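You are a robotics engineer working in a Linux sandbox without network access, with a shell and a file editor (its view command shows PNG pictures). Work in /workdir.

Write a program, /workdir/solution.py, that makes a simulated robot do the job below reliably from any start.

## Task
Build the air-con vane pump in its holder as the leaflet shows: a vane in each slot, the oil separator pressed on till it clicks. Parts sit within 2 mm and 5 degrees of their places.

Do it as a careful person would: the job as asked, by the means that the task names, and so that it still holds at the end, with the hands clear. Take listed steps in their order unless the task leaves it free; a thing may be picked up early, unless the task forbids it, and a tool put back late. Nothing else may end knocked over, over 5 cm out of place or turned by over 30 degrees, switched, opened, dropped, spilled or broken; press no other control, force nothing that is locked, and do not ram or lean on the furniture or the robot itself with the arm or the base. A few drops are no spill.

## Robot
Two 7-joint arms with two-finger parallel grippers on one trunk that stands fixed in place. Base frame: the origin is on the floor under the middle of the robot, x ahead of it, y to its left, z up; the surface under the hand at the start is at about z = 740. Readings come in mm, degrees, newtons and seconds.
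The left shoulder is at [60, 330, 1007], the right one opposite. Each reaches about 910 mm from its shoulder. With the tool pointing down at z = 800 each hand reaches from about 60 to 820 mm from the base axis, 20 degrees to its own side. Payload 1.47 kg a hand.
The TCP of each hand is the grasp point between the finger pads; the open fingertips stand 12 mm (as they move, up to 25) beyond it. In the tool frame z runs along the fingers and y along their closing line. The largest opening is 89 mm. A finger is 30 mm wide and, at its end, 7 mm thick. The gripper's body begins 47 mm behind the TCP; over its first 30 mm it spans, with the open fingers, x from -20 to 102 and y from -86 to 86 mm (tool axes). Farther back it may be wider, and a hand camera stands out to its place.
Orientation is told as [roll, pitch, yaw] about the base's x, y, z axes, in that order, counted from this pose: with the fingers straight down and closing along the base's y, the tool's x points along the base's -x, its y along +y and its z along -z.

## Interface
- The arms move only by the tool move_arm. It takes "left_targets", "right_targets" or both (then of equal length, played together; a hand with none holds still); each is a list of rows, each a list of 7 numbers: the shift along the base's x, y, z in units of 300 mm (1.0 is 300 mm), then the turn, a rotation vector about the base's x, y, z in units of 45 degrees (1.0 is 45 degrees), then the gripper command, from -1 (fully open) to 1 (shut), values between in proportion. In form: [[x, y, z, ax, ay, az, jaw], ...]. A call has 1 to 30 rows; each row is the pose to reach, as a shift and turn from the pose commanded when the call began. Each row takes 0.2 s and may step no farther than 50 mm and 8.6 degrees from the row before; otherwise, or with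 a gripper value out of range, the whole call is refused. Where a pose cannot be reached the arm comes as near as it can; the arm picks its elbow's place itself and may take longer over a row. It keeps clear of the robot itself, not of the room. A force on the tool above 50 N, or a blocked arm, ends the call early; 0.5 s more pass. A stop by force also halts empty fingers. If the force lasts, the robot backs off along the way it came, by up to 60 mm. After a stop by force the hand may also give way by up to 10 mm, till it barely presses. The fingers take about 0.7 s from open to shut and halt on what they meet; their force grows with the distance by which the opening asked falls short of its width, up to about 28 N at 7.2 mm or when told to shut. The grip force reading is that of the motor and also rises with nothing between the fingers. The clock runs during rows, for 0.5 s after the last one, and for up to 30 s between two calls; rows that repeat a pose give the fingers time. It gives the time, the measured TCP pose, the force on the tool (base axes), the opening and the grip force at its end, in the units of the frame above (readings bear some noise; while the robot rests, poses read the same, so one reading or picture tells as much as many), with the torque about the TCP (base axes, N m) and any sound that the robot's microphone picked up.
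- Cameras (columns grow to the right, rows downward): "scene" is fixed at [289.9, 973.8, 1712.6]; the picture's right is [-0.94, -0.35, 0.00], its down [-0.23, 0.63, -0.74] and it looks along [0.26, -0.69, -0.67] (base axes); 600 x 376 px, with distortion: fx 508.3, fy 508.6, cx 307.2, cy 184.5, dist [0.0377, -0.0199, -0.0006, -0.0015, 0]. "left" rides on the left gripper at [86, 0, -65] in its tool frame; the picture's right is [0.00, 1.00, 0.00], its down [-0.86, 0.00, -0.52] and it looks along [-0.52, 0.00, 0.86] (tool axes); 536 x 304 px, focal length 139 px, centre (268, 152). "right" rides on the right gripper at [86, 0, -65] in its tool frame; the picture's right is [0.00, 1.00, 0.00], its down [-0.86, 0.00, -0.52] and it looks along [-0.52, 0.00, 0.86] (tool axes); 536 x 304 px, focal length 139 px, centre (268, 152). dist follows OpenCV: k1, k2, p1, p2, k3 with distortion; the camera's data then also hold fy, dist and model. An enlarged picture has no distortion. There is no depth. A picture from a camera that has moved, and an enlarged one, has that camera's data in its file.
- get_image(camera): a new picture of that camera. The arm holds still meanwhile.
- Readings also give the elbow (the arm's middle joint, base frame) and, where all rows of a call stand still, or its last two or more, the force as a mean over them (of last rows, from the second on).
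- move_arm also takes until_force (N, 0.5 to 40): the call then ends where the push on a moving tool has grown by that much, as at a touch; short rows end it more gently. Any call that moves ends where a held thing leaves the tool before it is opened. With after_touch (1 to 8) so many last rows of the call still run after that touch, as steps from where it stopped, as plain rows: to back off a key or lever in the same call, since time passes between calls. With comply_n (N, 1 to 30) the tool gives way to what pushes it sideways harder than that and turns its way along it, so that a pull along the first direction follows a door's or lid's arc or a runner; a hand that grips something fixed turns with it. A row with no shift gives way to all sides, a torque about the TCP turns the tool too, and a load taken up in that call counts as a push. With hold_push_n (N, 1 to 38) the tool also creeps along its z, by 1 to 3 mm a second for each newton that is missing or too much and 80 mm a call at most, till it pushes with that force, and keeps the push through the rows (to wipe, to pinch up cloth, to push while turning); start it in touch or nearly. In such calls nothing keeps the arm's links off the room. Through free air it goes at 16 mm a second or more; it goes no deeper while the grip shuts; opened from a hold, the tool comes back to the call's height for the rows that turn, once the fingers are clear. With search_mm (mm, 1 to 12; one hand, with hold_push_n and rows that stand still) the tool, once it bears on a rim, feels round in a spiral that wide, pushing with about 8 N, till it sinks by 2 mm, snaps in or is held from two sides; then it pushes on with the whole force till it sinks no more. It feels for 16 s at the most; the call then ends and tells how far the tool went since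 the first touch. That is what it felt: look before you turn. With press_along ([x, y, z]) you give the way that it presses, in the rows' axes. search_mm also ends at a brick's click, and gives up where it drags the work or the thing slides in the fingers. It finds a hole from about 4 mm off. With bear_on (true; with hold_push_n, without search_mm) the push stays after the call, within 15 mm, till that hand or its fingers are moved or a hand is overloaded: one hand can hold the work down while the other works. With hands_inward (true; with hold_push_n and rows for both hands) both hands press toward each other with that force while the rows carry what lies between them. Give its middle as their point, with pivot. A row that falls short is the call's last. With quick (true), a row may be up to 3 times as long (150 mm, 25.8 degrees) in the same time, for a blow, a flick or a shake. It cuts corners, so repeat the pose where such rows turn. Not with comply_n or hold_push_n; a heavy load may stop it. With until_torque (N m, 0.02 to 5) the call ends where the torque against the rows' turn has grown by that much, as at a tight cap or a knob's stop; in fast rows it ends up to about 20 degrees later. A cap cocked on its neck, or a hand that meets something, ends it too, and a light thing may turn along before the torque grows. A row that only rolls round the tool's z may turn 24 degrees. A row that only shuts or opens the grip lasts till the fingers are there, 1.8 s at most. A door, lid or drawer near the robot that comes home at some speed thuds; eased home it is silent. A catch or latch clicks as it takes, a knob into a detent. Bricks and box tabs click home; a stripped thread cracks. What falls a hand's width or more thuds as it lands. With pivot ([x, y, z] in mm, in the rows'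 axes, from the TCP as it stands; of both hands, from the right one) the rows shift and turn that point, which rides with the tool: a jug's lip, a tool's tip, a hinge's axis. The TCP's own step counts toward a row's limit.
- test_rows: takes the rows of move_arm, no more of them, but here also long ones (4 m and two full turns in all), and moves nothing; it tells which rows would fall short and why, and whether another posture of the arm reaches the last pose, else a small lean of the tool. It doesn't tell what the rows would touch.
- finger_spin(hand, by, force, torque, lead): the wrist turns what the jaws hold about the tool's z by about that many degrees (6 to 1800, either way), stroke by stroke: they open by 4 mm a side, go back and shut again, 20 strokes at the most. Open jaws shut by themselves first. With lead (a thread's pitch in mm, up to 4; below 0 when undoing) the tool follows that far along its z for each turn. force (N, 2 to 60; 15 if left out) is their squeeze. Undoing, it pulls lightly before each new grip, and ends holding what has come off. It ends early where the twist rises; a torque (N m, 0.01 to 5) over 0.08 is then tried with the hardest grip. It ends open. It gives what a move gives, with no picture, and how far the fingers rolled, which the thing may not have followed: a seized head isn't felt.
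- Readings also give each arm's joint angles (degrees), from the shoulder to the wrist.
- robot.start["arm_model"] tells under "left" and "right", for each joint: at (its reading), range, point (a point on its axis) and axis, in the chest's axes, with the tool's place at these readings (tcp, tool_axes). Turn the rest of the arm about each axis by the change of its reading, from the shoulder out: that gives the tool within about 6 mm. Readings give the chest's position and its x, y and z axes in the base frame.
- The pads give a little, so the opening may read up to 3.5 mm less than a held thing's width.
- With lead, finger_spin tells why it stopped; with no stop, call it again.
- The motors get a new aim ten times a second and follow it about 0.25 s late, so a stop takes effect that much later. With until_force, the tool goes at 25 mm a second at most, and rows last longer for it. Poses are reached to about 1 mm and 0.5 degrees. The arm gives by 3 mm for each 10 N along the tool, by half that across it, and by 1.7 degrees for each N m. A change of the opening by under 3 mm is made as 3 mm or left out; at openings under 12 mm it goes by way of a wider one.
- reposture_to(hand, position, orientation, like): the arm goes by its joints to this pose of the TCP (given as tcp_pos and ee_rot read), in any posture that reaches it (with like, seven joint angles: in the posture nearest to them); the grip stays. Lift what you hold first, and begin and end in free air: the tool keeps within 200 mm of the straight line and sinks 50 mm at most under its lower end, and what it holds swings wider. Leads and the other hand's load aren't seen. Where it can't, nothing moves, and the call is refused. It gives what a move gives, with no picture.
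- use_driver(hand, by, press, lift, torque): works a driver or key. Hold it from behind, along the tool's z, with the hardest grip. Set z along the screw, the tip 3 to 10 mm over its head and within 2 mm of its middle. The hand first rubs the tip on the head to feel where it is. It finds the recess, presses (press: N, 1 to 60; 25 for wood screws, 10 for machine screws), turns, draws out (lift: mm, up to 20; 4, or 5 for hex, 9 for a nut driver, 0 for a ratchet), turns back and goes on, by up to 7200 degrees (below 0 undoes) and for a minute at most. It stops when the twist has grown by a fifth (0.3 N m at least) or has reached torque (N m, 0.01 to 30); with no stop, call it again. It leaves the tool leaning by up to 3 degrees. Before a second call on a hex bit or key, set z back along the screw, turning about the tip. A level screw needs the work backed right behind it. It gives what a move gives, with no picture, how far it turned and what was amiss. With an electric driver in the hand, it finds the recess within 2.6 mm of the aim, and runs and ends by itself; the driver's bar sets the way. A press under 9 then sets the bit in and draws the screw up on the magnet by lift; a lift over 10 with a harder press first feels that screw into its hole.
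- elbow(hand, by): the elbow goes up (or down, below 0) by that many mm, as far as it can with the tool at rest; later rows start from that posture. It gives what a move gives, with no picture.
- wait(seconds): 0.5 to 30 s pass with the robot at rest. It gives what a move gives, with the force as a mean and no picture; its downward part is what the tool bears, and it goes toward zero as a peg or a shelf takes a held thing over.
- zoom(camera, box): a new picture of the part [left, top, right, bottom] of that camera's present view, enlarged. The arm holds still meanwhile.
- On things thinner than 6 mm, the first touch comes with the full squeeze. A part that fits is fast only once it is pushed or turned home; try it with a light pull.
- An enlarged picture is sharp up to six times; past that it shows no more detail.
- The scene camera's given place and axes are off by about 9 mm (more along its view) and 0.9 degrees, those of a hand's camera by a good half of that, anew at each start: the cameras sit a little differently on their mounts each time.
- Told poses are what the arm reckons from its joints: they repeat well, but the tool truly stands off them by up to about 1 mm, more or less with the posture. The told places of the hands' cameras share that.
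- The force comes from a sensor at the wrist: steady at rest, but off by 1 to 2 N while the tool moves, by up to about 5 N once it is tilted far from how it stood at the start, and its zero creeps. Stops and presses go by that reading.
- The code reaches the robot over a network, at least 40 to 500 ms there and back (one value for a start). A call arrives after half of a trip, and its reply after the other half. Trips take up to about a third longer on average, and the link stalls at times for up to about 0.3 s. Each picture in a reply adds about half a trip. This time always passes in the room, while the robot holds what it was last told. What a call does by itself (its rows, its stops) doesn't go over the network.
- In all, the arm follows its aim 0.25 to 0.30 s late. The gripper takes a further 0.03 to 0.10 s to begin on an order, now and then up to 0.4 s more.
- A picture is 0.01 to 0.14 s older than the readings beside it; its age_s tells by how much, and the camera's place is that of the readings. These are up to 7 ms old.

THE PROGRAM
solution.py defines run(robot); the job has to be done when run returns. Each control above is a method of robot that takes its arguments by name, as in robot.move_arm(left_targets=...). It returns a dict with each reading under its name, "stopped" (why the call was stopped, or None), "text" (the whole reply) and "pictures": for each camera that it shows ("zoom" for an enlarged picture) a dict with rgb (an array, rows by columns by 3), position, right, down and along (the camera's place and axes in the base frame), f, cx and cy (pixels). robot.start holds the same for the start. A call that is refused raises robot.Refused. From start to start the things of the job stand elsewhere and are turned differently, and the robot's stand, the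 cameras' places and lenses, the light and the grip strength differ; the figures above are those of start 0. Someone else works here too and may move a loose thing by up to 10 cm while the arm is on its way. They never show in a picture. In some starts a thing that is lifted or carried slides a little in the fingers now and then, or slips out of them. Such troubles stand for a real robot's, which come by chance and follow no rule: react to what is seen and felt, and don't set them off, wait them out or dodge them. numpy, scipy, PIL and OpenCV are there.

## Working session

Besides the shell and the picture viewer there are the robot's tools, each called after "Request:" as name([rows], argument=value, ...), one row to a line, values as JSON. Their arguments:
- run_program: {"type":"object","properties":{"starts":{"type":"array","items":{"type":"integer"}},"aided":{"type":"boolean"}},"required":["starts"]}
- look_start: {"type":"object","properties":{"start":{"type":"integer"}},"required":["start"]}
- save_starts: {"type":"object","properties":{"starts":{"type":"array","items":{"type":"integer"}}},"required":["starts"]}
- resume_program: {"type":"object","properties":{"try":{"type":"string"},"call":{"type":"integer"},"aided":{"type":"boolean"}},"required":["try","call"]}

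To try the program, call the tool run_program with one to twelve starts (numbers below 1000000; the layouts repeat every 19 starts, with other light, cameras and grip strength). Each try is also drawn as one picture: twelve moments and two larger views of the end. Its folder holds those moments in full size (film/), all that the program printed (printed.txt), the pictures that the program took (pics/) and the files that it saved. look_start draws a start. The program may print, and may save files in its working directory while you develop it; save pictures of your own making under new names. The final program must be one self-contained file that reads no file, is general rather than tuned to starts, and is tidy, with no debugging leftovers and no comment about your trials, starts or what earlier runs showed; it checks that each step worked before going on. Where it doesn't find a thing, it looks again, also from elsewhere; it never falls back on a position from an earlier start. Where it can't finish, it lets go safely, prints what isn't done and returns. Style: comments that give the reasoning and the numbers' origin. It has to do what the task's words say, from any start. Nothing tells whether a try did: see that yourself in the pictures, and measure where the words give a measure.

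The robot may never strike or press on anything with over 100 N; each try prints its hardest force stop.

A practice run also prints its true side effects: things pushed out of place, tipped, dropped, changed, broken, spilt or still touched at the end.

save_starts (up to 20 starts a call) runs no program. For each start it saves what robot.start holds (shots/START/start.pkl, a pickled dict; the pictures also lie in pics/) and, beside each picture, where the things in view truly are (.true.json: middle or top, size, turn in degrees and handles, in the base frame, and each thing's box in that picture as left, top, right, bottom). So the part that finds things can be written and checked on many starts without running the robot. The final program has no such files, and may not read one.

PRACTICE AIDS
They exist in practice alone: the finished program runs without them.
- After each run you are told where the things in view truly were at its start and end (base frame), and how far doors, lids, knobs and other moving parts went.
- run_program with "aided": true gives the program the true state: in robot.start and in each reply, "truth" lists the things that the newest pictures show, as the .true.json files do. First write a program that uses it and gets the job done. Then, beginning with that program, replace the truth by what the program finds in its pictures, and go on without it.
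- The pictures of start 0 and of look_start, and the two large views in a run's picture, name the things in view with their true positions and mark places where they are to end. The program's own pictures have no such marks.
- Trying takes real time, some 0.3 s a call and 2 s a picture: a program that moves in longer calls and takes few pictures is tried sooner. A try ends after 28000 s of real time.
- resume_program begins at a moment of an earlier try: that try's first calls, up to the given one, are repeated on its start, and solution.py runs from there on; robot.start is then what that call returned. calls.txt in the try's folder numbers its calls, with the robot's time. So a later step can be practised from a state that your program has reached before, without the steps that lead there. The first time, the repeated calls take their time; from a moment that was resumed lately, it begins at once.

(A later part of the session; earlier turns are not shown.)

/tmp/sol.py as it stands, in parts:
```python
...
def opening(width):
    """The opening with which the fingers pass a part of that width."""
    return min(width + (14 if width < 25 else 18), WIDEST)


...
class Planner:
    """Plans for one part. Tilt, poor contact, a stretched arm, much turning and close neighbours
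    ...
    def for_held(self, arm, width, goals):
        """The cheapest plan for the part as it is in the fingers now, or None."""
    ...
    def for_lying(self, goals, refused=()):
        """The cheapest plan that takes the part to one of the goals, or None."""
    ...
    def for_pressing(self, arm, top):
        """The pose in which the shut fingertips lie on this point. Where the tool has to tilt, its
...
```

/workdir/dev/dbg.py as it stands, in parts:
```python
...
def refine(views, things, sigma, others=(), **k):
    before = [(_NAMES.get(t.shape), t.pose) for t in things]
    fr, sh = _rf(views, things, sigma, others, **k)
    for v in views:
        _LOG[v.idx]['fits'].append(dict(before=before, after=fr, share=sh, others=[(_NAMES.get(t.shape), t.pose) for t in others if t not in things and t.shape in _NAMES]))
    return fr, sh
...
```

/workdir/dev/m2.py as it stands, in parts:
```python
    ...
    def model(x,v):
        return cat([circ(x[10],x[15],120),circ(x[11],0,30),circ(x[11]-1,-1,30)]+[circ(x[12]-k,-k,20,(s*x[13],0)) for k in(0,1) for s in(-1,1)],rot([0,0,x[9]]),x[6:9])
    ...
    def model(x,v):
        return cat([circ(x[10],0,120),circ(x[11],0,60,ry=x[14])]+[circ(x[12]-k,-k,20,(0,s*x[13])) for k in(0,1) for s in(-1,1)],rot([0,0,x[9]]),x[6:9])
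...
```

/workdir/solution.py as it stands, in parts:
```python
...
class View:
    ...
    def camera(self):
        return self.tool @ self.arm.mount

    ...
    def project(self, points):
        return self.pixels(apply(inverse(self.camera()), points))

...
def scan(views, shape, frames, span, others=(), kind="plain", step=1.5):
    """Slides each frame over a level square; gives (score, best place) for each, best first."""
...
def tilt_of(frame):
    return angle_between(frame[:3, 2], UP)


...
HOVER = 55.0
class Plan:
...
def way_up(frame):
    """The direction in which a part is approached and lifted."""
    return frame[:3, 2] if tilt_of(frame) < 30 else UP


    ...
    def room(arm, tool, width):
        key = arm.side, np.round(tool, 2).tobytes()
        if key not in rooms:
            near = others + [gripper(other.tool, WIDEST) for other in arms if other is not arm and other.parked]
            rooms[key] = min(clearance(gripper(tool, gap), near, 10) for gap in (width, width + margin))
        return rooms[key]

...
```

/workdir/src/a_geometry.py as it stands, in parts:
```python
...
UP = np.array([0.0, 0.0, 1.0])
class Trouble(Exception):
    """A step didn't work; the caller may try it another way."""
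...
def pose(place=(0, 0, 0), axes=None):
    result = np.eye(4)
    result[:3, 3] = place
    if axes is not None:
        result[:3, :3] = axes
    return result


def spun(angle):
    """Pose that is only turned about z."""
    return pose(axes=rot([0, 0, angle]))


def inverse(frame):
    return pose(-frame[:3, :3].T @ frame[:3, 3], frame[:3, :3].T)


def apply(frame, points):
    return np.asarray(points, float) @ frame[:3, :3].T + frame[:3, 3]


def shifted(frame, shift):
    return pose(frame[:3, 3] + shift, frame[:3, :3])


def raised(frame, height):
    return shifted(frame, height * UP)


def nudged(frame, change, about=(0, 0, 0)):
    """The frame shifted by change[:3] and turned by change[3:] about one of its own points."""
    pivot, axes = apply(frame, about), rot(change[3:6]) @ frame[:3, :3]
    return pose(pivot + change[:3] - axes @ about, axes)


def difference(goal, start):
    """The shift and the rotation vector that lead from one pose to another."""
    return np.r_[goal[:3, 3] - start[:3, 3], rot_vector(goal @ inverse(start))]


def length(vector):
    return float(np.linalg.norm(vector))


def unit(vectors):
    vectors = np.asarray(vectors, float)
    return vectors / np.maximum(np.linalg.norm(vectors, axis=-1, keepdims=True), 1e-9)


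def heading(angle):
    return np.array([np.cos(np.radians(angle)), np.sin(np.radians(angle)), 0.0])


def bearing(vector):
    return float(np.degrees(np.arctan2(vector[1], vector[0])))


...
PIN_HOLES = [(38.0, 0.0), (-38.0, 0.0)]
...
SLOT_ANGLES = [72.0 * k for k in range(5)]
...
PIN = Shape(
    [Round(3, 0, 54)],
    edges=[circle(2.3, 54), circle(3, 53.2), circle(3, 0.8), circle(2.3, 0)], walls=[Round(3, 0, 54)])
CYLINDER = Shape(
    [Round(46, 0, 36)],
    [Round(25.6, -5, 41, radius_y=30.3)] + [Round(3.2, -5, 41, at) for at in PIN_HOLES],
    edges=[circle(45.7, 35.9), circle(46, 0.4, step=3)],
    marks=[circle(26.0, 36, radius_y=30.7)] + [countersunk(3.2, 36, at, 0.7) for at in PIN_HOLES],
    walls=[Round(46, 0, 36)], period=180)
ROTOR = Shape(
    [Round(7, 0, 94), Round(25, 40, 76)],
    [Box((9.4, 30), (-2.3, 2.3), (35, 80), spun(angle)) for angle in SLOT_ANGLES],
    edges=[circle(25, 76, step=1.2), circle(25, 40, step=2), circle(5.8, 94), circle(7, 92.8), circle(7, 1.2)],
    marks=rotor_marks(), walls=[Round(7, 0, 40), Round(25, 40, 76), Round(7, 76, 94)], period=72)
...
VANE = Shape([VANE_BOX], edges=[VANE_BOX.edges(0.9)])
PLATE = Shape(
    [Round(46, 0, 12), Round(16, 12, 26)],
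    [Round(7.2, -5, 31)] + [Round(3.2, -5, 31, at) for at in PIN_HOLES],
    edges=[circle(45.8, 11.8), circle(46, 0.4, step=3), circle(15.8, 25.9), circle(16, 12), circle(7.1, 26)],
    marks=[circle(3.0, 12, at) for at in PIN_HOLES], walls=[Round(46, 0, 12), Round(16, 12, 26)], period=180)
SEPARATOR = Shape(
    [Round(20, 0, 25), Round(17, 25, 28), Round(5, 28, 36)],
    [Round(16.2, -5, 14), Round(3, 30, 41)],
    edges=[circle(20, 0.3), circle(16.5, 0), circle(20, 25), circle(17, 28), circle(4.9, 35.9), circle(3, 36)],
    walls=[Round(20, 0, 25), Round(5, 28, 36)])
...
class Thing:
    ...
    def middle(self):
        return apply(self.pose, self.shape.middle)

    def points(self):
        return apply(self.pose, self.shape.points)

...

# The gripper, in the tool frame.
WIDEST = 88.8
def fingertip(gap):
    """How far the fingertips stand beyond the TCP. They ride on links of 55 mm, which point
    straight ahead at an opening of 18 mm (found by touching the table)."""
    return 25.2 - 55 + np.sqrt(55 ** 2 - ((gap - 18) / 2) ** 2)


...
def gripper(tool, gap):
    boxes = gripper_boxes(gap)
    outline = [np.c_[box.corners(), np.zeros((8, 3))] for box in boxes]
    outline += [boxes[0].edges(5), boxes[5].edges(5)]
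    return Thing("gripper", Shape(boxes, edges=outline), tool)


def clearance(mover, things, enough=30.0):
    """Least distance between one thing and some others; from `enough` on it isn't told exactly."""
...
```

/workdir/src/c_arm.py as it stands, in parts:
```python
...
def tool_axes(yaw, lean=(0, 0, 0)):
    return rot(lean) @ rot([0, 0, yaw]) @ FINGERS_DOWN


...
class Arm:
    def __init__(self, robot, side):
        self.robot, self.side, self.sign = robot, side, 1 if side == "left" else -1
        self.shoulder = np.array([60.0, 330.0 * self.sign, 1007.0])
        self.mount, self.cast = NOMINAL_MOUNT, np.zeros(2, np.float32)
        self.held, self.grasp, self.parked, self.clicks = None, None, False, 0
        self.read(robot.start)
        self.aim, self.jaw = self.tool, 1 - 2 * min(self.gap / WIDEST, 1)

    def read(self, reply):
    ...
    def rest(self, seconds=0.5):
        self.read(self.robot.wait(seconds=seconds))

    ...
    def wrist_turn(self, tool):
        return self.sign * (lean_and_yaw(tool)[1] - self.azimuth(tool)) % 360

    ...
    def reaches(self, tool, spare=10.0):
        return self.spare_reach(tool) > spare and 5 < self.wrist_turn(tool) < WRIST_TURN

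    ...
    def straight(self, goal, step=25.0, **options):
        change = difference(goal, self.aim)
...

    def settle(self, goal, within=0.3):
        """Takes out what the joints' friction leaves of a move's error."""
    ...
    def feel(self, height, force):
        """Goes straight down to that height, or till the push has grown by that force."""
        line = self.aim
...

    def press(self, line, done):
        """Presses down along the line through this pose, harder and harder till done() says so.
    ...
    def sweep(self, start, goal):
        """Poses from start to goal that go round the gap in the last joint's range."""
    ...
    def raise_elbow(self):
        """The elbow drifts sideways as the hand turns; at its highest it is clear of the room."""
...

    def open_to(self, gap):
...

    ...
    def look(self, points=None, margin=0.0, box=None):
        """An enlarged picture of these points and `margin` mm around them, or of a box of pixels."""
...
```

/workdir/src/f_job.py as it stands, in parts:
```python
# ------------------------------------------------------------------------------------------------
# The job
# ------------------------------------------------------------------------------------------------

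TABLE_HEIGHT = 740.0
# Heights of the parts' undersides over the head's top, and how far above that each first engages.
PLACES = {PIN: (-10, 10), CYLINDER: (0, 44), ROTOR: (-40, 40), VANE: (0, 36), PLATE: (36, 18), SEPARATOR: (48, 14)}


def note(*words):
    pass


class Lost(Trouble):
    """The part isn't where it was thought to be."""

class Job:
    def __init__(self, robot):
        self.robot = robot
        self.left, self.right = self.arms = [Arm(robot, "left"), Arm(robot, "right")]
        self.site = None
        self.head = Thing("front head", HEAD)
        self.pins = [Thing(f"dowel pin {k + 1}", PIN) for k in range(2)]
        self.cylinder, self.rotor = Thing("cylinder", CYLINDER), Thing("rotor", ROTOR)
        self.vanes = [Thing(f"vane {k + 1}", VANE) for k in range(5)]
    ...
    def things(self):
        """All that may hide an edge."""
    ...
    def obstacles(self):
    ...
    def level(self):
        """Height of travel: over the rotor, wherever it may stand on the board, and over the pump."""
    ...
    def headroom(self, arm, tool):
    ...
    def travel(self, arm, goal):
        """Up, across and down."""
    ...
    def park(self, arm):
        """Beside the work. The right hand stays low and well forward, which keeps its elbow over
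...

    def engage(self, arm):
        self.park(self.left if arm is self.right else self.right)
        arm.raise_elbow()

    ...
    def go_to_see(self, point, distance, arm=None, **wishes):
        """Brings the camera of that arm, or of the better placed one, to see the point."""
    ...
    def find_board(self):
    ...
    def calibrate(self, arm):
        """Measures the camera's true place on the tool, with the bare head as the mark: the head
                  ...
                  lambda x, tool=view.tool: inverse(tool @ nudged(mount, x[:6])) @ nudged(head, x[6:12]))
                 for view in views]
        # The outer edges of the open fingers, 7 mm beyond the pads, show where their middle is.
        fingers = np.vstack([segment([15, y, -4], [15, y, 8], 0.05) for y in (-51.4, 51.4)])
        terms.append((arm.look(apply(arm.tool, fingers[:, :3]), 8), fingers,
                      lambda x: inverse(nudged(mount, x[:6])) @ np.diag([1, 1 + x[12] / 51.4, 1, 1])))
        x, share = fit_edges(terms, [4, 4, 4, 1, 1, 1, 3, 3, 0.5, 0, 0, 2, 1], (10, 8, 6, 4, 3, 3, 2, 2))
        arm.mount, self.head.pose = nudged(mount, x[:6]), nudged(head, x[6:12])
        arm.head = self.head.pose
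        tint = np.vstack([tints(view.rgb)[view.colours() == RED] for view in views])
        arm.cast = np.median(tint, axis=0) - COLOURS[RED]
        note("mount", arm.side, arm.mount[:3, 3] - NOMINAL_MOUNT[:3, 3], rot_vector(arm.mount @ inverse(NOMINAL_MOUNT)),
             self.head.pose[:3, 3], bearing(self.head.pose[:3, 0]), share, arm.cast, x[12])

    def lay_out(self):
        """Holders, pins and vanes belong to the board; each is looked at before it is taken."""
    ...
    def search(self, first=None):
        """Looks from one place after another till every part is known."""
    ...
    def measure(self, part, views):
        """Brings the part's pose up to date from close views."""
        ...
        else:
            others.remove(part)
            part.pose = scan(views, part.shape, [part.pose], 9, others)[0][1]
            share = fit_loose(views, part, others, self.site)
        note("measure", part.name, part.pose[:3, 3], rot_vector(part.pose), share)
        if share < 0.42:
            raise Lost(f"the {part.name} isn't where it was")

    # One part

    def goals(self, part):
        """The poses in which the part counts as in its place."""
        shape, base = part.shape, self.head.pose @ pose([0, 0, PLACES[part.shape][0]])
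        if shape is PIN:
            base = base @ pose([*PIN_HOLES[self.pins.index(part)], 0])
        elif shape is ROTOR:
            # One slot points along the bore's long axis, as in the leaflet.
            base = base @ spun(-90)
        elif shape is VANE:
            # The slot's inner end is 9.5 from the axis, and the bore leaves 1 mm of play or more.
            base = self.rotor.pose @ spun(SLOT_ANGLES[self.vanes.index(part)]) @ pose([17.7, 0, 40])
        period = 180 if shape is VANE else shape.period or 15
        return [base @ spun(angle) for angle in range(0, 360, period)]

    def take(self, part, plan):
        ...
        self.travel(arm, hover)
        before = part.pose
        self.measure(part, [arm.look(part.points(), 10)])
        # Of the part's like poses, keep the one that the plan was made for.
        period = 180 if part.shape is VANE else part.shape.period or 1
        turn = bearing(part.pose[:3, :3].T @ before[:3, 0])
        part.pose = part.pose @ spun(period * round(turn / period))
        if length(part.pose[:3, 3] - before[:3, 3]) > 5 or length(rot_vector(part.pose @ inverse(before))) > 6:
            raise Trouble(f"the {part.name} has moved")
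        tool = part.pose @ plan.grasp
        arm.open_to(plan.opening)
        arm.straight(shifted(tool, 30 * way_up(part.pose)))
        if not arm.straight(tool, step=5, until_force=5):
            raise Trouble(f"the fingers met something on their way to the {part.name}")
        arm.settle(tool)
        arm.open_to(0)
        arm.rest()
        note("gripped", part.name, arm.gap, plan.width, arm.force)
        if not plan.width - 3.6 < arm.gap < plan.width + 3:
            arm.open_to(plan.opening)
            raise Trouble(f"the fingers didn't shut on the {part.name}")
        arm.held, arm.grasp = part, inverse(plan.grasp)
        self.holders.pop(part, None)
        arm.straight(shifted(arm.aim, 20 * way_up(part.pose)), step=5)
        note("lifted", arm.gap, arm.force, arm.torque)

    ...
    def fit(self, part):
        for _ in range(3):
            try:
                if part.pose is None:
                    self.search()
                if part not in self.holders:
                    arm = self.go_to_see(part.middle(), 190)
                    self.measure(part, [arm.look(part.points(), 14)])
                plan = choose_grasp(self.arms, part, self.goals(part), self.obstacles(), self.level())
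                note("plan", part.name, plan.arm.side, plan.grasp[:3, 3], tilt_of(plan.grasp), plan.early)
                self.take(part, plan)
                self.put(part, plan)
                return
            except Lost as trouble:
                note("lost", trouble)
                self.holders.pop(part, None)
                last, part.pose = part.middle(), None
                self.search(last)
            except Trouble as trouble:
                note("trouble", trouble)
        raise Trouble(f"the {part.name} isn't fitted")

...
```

```bash
cd /workdir; cp src/f_job.py dev/f_job_old.txt; python3 - <<'E'
s=open('src/f_job.py').read()
head=s[:s.index("    # One part")]
head=head.replace("# The job\n","# The bench: what lies where, and how the hands get about\n").replace("class Job:","class Bench:")
head=head.replace('''# Heights of the parts' undersides over the head's top, and how far above that each first engages.
PLACES = {PIN: (-10, 10), CYLINDER: (0, 44), ROTOR: (-40, 40), VANE: (0, 36), PLATE: (36, 18), SEPARATOR: (48, 14)}
''','')
head=head.replace("        arm.head = self.head.pose\n","")
head+='''    def see_pump(self, view):
        """Brings the pump's pose up to date: the head can turn and shift a little in its holder,
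        and each posture of an arm has an error of its own."""
        built = [self.head, *self.fitted]
        turning = [thing for thing in self.fitted if thing.shape in (ROTOR, VANE)]
        frame, share = refine([view], built, [1, 1, 0.2, 0, 0, 0.7], self.things(), reaches=(9, 6, 4, 3, 2, 1.5))
        note("pump", difference(frame, self.head.pose), share)
        if share < 0.3:
            return False
        move_all(built, frame)
        if turning and self.plate not in self.fitted:
            frame, share = refine([view], turning, [0.15, 0.15, 0, 0, 0, 1], self.things())
            note("rotor", difference(frame, self.rotor.pose), share)
            move_all(turning, frame)
        return True

    def side_view(self, holder):
        """A picture of a held part from the other hand's camera, as nearly along the closing line
        as may be. The pump in it ties the picture to the holding arm's frame."""
        arm, part = self.other(holder), holder.held
        point, hand = part.middle(), gripper(holder.tool, holder.gap)
        tipping = np.cross(heading(bearing(point - arm.shoulder)), UP)
        options = []
        for side, yaw, lean in itertools.product(range(60, 151, 15), range(0, 360, 15), (0, 18, 32)):
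            away, axes = heading(arm.sign * side), tool_axes(yaw, lean * tipping)
            tool = pose(point + 260 * away + 150 * UP - axes @ arm.mount[:3, 3], axes)
            x, y, z = apply(inverse(tool @ arm.mount), point)
            if arm.reaches(tool, 15) and abs(x) < 1.2 * z and -0.8 * z < y < 0.1 * z:
                cost = 90 * abs(away @ holder.tool[:3, 0]) + 0.2 * lean + 0.05 * abs(arm.wrist_turn(tool) - arm.wrist_turn(arm.tool))
                options.append((cost, tool))
        for _, tool in sorted(options, key=lambda option: option[0]):
            if self.headroom(arm, tool) >= 0 and all(clearance(gripper(step, WIDEST), [hand, self.room[0]], 50) > 45
                                                     for step in arm.sweep(arm.aim, tool)):
                break
        else:
            raise Trouble("the other camera can't get beside the part")
        self.travel(arm, tool)
        view = arm.look(np.vstack([part.points(), self.head.points()]), 10)
        self.park(arm)
        seen = [Thing(thing.name, thing.shape, thing.pose) for thing in (self.head, *self.fitted)]
        frame = refine([view], seen, [1.5, 1.5, 0.5, 0, 0, 0.5], [part, hand], reaches=(9, 6, 4, 3, 2, 1.5))[0]
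        view.tool = self.head.pose @ inverse(frame) @ view.tool
        return view
'''
head=head.replace('''    def engage(self, arm):
        self.park(self.left if arm is self.right else self.right)
''','''    def other(self, arm):
        return self.left if arm is self.right else self.right

    def engage(self, arm):
        self.park(self.other(arm))
''')
open('src/f_bench.py','w').write(head)
import os; os.remove('src/f_job.py')
p='src/a_geometry.py';s=open(p).read()
s=s.replace('''# The gripper, in the tool frame.''','''def move_all(things, frame):
    """Moves the things as one body, till the first one has this pose."""
    move = frame @ inverse(things[0].pose)
    for thing in things:
        thing.pose = move @ thing.pose


# The gripper, in the tool frame.''')
open(p,'w').write(s)
E
cat > src/g_job.py <<'E'


# ------------------------------------------------------------------------------------------------
# The job
# ------------------------------------------------------------------------------------------------

# Heights of the parts' undersides over the head's top, and how far above that each first engages.
PLACES = {PIN: (-6, 6), CYLINDER: (0, 48), ROTOR: (-40, 40), VANE: (0, 36), PLATE: (36, 18), SEPARATOR: (48, 14)}
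# How far above its place a part may still be when it is let go. Pins and the separator stick
# 3.6 and 8 mm short of it, till they are pressed.
SHORT = {PIN: 4.8, CYLINDER: 2.5, ROTOR: 2.5, VANE: 1.5, PLATE: 2.5, SEPARATOR: 10.5}
# Where a part that meets a rim is tried next: shifts along the tool's x and y, and a turn.
PECKS = [(0, 0, 0), (0, 0, 0), (1.3, 0, 0), (-1.3, 0, 0), (0, 1, 0), (0, -1, 0), (0, 0, 2.5), (0, 0, -2.5)]


class Job(Bench):
    def place_of(self, part):
        frame = self.head.pose @ pose([0, 0, PLACES[part.shape][0]])
        if part.shape is PIN:
            return frame @ pose([*PIN_HOLES[self.pins.index(part)], 0])
        if part.shape is ROTOR:
            # One slot points along the bore's long axis, as in the leaflet.
            return frame @ spun(-90)
        if part.shape is VANE:
            # Against the slot's inner end a vane is 17 mm from the axis; the bore leaves it 1.4 mm or more.
            return self.rotor.pose @ spun(SLOT_ANGLES[self.vanes.index(part)]) @ pose([17.7, 0, 40])
        return frame

    def goals(self, part):
        """The poses in which the part counts as in its place."""
        period = 180 if part.shape is VANE else part.shape.period or 15
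        return [self.place_of(part) @ spun(angle) for angle in range(0, 360, period)]

    def planner(self, part):
        return Planner(self.arms, part, self.obstacles(), self.level())

    def take(self, part, plan):
        arm = plan.arm
        self.engage(arm)
        arm.open_to(WIDEST)
        tool = part.pose @ plan.grasp
        for height in np.arange(HOVER, 140, 15):
            hover = shifted(tool, height * way_up(part.pose))
            if clearance(gripper(hover, WIDEST), self.obstacles()) > 8:
                break
        self.travel(arm, hover)
        before = part.pose
        self.measure(part, [arm.look(part.points(), 10)])
        part.pose = turned_like(part.shape, part.pose, before)
        change = difference(part.pose, before)
        if length(change[:3]) > 5 or length(change[3:]) > 6:
            raise Trouble(f"the {part.name} has moved")
        tool = part.pose @ plan.grasp
        arm.open_to(opening(plan.width))
        arm.straight(shifted(tool, 30 * way_up(part.pose)))
        if not arm.straight(tool, step=5, until_force=5):
            raise Trouble(f"the fingers met something on their way to the {part.name}")
        arm.settle(tool)
        arm.open_to(0)
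        arm.rest()
        note("gripped", part.name, arm.gap, plan.width, arm.force)
        # The pads give, so the opening reads up to 3.5 mm under the width.
        if not max(plan.width - 3.6, 2) < arm.gap < plan.width + 3:
            arm.open_to(opening(plan.width))
            raise Trouble(f"the fingers didn't shut on the {part.name}")
        arm.held, arm.grasp, arm.width = part, inverse(plan.grasp), arm.gap
        self.holders.pop(part, None)
        arm.straight(shifted(arm.aim, 20 * way_up(part.pose)), step=5)
        note("lifted", arm.gap, arm.force, arm.torque)

    def check_hold(self, arm, view, beside=False):
        """Measures the part in the fingers. It can slide along the pads and pivot between them."""
        part, axes = arm.held, arm.tool[:3, :3]
        shape, others, expected = part.shape, self.things(), part.pose
        pivot = apply(inverse(arm.grasp), [0, 0, fingertip(arm.gap) - 8])
        turn = 2 * bool(shape.period or shape is VANE)

        def fit_anew(views):
            frames = [nudged(expected, np.r_[0, 0, 0, pitch * axes[:, 1]], pivot) for pitch in range(-30, 31, 3)]
            fits = [refine(views, [Thing("", shape, frame)], [4, 0.5, 4, 1, 6, turn], others, axes=axes)
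                    for _, frame in scan(views, shape, frames, 12, others, "all", plane=axes.T[::2])[:3]]
            return max(fits, key=lambda fit: fit[1])

        others.remove(part)
        steady, share = refine([view], [part], [0.8, 0.4, 0.25, 0.7, 0.5, turn], others, axes=axes)
        moved, moved_share = fit_anew([view])
        ends = [[0, 0, 0], [0, 0, shape.points[:, 2].max()]]
        scale = view.f / length(part.middle() - view.camera()[:3, 3])
        apart = np.abs(view.project(apply(moved, ends)) - view.project(apply(steady, ends))).max() / scale
        note("in hand", difference(steady, expected).reshape(2, 3) @ axes, share, "free", difference(moved, expected).reshape(2, 3) @ axes, moved_share, "apart", apart, arm.gap, arm.force)
        if beside or (apart > 0.8 and moved_share > share):
            if shape in (PIN, VANE):
                # The hand's own camera lies in the plane in which these slide: it needs a second view.
                moved, moved_share = fit_anew([view, self.side_view(arm)])
            note("slid", difference(moved, expected).reshape(2, 3) @ axes, moved_share)
            steady, share = moved, moved_share
        part.pose, arm.grasp = steady, inverse(arm.tool) @ steady

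    def check_grip(self, arm):
        if arm.gap < arm.width - 2:
            part, arm.held = arm.held, None
            raise Lost(f"the {part.name} has slipped out of the fingers")

    def put(self, arm):
        part = arm.held
        shape, entry = part.shape, PLACES[part.shape][1]
        plan = self.planner(part).for_held(arm, arm.width, self.goals(part))
        if plan is None:
            raise Trouble(f"the {part.name} can't be put in as it is held")
        hover = raised(plan.goal, entry + 16) @ plan.grasp
        if shape in (CYLINDER, PLATE):
            # These hide the pump from the camera once they are over it.
            for shift in ([-75, 0, 0], [-40, 90, 0], [-40, -90, 0], [0, 105, 0], [0, -105, 0]):
                aside = shifted(hover, hover[:3, :3] @ shift * [1, 1, 0] + 25 * UP)
                if arm.reaches(aside):
                    self.travel(arm, aside)
                    self.check_grip(arm)
                    self.see_pump(arm.look(self.head.points(), 25))
                    break
        self.travel(arm, hover)
        for number, peck in enumerate(PECKS):
            if number < 2:
                self.check_grip(arm)
                view = arm.look(np.vstack([part.points(), self.head.points()]), 6)
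                if shape not in (CYLINDER, PLATE):
                    self.see_pump(view)
                self.check_hold(arm, view, beside=number == 1)
                plan = self.planner(part).for_held(arm, arm.width, [turned_like(shape, self.place_of(part), plan.goal)])
                if plan is None:
                    raise Trouble(f"the {part.name} can't be put in as it is held")
            tool = plan.goal @ plan.grasp
            shift = peck[0] * unit(np.cross(tool[:3, 1], -UP)) + peck[1] * tool[:3, 1]
            tool = nudged(plan.goal, np.r_[shift, peck[2] * UP]) @ plan.grasp
            arm.settle(raised(tool, max(entry + 3, arm.tool[2, 3] - tool[2, 3] - 30)))
            arm.settle(raised(tool, entry + 3))
            arm.feel(tool[2, 3] + (plan.early or -3), 5 + max(-arm.force[2], 0))
            arm.rest()
            short = arm.tool[2, 3] - tool[2, 3] - plan.early
            note("down", number, difference(arm.tool, tool), arm.force, arm.torque, "short", short)
            if short < SHORT[shape]:
                break
            arm.straight(raised(tool, entry + (16 if number == 0 else 4)), step=8)
        else:
            raise Trouble(f"the {part.name} doesn't go in")
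        self.let_go(arm)
        part.pose = raised(plan.goal, short if shape in (PIN, SEPARATOR) else 0)

    def let_go(self, arm):
        arm.open_to(opening(arm.width))
        arm.held = None
        arm.straight(raised(arm.aim, HOVER), step=12)
        arm.open_to(WIDEST)

    def inspect(self, arm, part):
        """Looks at a part in the pump, from where the hand is. Gives its height over its place."""
        shape, lean = part.shape, 2.0 if part.shape is PIN else 0.3
        view = arm.look(np.vstack([part.points(), self.head.points()]), 6)
        self.see_pump(view)
        goal, others = turned_like(shape, self.place_of(part), part.pose), self.things()
        others.remove(part)
        found = scan([view], shape, [raised(goal, height) for height in np.arange(0, PLACES[shape][1] + 1, 1.5)], 0, others, "all")
        part.pose = found[0][1]
        part.pose, share = refine([view], [part], [0.7 if shape is VANE else 0.2, 0.2, 1, lean, lean, 2 * bool(shape.period)],
                                  others, axes=goal[:3, :3])
        note("inspect", part.name, found[0][0], difference(part.pose, goal), share)
        return part.pose[2, 3] - goal[2, 3]

    def press_home(self, arm, part):
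        """Presses on the part's top with the shut fingertips: in the grip it would slide."""
        top = part.shape.points[:, 2].max()
        home = self.place_of(part)[2, 3] + top
        tool = self.planner(part).for_pressing(arm, np.r_[apply(part.pose, [0, 0, top])[:2], home])
        if tool is None:
            raise Trouble(f"no hand gets on top of the {part.name}")
        self.travel(arm, raised(tool, 25))
        arm.open_to(0)
        arm.settle(raised(tool, SHORT[part.shape] + 3))
        if arm.feel(tool[2, 3] - 2, 3):
            raise Lost(f"the {part.name} isn't under the fingertips")
        heights, clicks = [arm.tool[2, 3] - tool[2, 3]], arm.clicks
        note("touch", difference(arm.tool, tool))

        def done():
            heights.append(arm.tool[2, 3] - tool[2, 3])
            return False

        arm.press(tool, done)
        note("pressed", np.array(heights), arm.clicks - clicks)
        part.pose = self.place_of(part)
        arm.straight(raised(tool, 40))
        arm.open_to(WIDEST)

    def fit(self, part):
        for _ in range(3):
            try:
                if part.pose is None:
                    self.search()
                if part not in self.holders:
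                    arm = self.go_to_see(part.middle(), 190)
                    self.measure(part, [arm.look(part.points(), 14)])
                plan = self.planner(part).for_lying(self.goals(part))
                if plan is None:
                    break
                note("plan", part.name, plan.arm.side, plan.grasp[:3, 3], tilt_of(plan.grasp), plan.early)
                self.take(part, plan)
                self.put(plan.arm)
                self.inspect(plan.arm, part)
                if part.shape in (PIN, SEPARATOR):
                    self.press_home(plan.arm, part)
                    self.inspect(plan.arm, part)
                self.fitted.append(part)
                return
            except Lost as trouble:
                note("lost", trouble)
                self.holders.pop(part, None)
                last, part.pose = part.middle(), None
                self.search(last)
            except Trouble as trouble:
                note("trouble", trouble)
                if any(arm.held for arm in self.arms):
                    break
        raise Trouble(f"the {part.name} isn't fitted")

    def build(self):
        self.right.raise_elbow()
        self.find_board()
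        self.head.pose = self.site
        for arm in self.arms:
            self.calibrate(arm)
        self.lay_out()
        self.search()
        for part in self.parts:
            self.fit(part)
        for arm in self.arms:
            self.park(arm)


def run(robot):
    Job(robot).build()
E
python3 - <<'E'
p='/workdir/src/a_geometry.py';s=open(p).read()
s=s.replace('''def move_all(''','''def turned_like(shape, frame, model):
    """Of the poses that the shape can't tell from this one, the nearest to the model."""
    period = 180 if shape is VANE else shape.period or 0.01
    return frame @ spun(period * round(bearing(frame[:3, :3].T @ model[:3, 0]) / period))


def move_all(''')
open(p,'w').write(s)
p='/workdir/src/c_arm.py';s=open(p).read()
s=s.replace("self.held, self.grasp, self.parked, self.clicks = None, None, False, 0","self.held, self.grasp, self.width = None, None, 0.0\n        self.parked, self.clicks = False, 0")
open(p,'w').write(s)
E
cat dev/build.sh; dev/build.sh dev/dbg.py; python3 -m pyflakes solution.py 2>&1 | head; python3 -c "import solution"; rm -f log.txt
```

```text
#!/bin/sh
# dev/build.sh [extra files...]: concatenates the sources into solution.py
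cd /workdir && cat src/*.py "$@" > solution.py && python3 -m py_compile solution.py
python3.13: No module named pyflakes
```

Request:
run_program(starts=[0], aided=true)

```text
start 0: the program ran to its end; ended at 747 s after 519 calls; force stops 0; side effects: none; picture: runs/011_start0/film.png
truly, at the start (base frame, mm): dowel pin middle [577.0, 205.0, 779.0], turned -90.0 degrees; dowel pin middle [632.0, 205.0, 779.0], turned -90.0 degrees; oval-bore cylinder middle [702.0, 347.0, 770.0], turned -40.0 degrees; slotted rotor middle [511.0, 214.0, 787.0], turned -9.0 degrees; sliding vane middle [597.0, -10.0, 770.0], turned -90.0 degrees; sliding vane middle [597.0, -48.0, 770.0], turned -90.0 degrees; sliding vane middle [597.0, -86.0, 770.0], turned -90.0 degrees; sliding vane middle [597.0, -124.0, 770.0], turned -90.0 degrees; sliding vane middle [597.0, -162.0, 770.0], turned -90.0 degrees; compressor rear plate middle [768.0, -51.0, 765.0], turned 105.0 degrees; oil separator middle [772.0, -159.0, 770.0], turned -172.0 degrees; compressor front head middle [647.0, 90.0, 776.0], turned -90.0 degrees; red work board middle [677.0, 90.0, 766.0], turned -90.0 degrees
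truly, at the end (base frame, mm): dowel pin middle [609.0, 91.0, 816.0], turned -106.0 degrees; dowel pin middle [685.0, 90.0, 816.0], turned -106.0 degrees; oval-bore cylinder middle [647.0, 90.0, 816.0], turned -91.0 degrees; slotted rotor middle [647.0, 90.0, 805.0], turned -17.0 degrees; sliding vane middle [656.0, 104.0, 816.0], turned -126.0 degrees; sliding vane middle [635.0, 105.0, 816.0], turned -53.0 degrees; sliding vane middle [630.0, 84.0, 816.0], turned 18.0 degrees; sliding vane middle [647.0, 72.0, 816.0], turned -89.0 degrees; sliding vane middle [664.0, 85.0, 816.0], turned -17.0 degrees; compressor rear plate middle [647.0, 90.0, 847.0], turned 89.0 degrees; oil separator middle [647.0, 90.0, 864.0], turned -144.0 degrees; compressor front head middle [647.0, 90.0, 776.0], turned -91.0 degrees; yellow patch lead middle [605.0, 840.0, 742.0]
```

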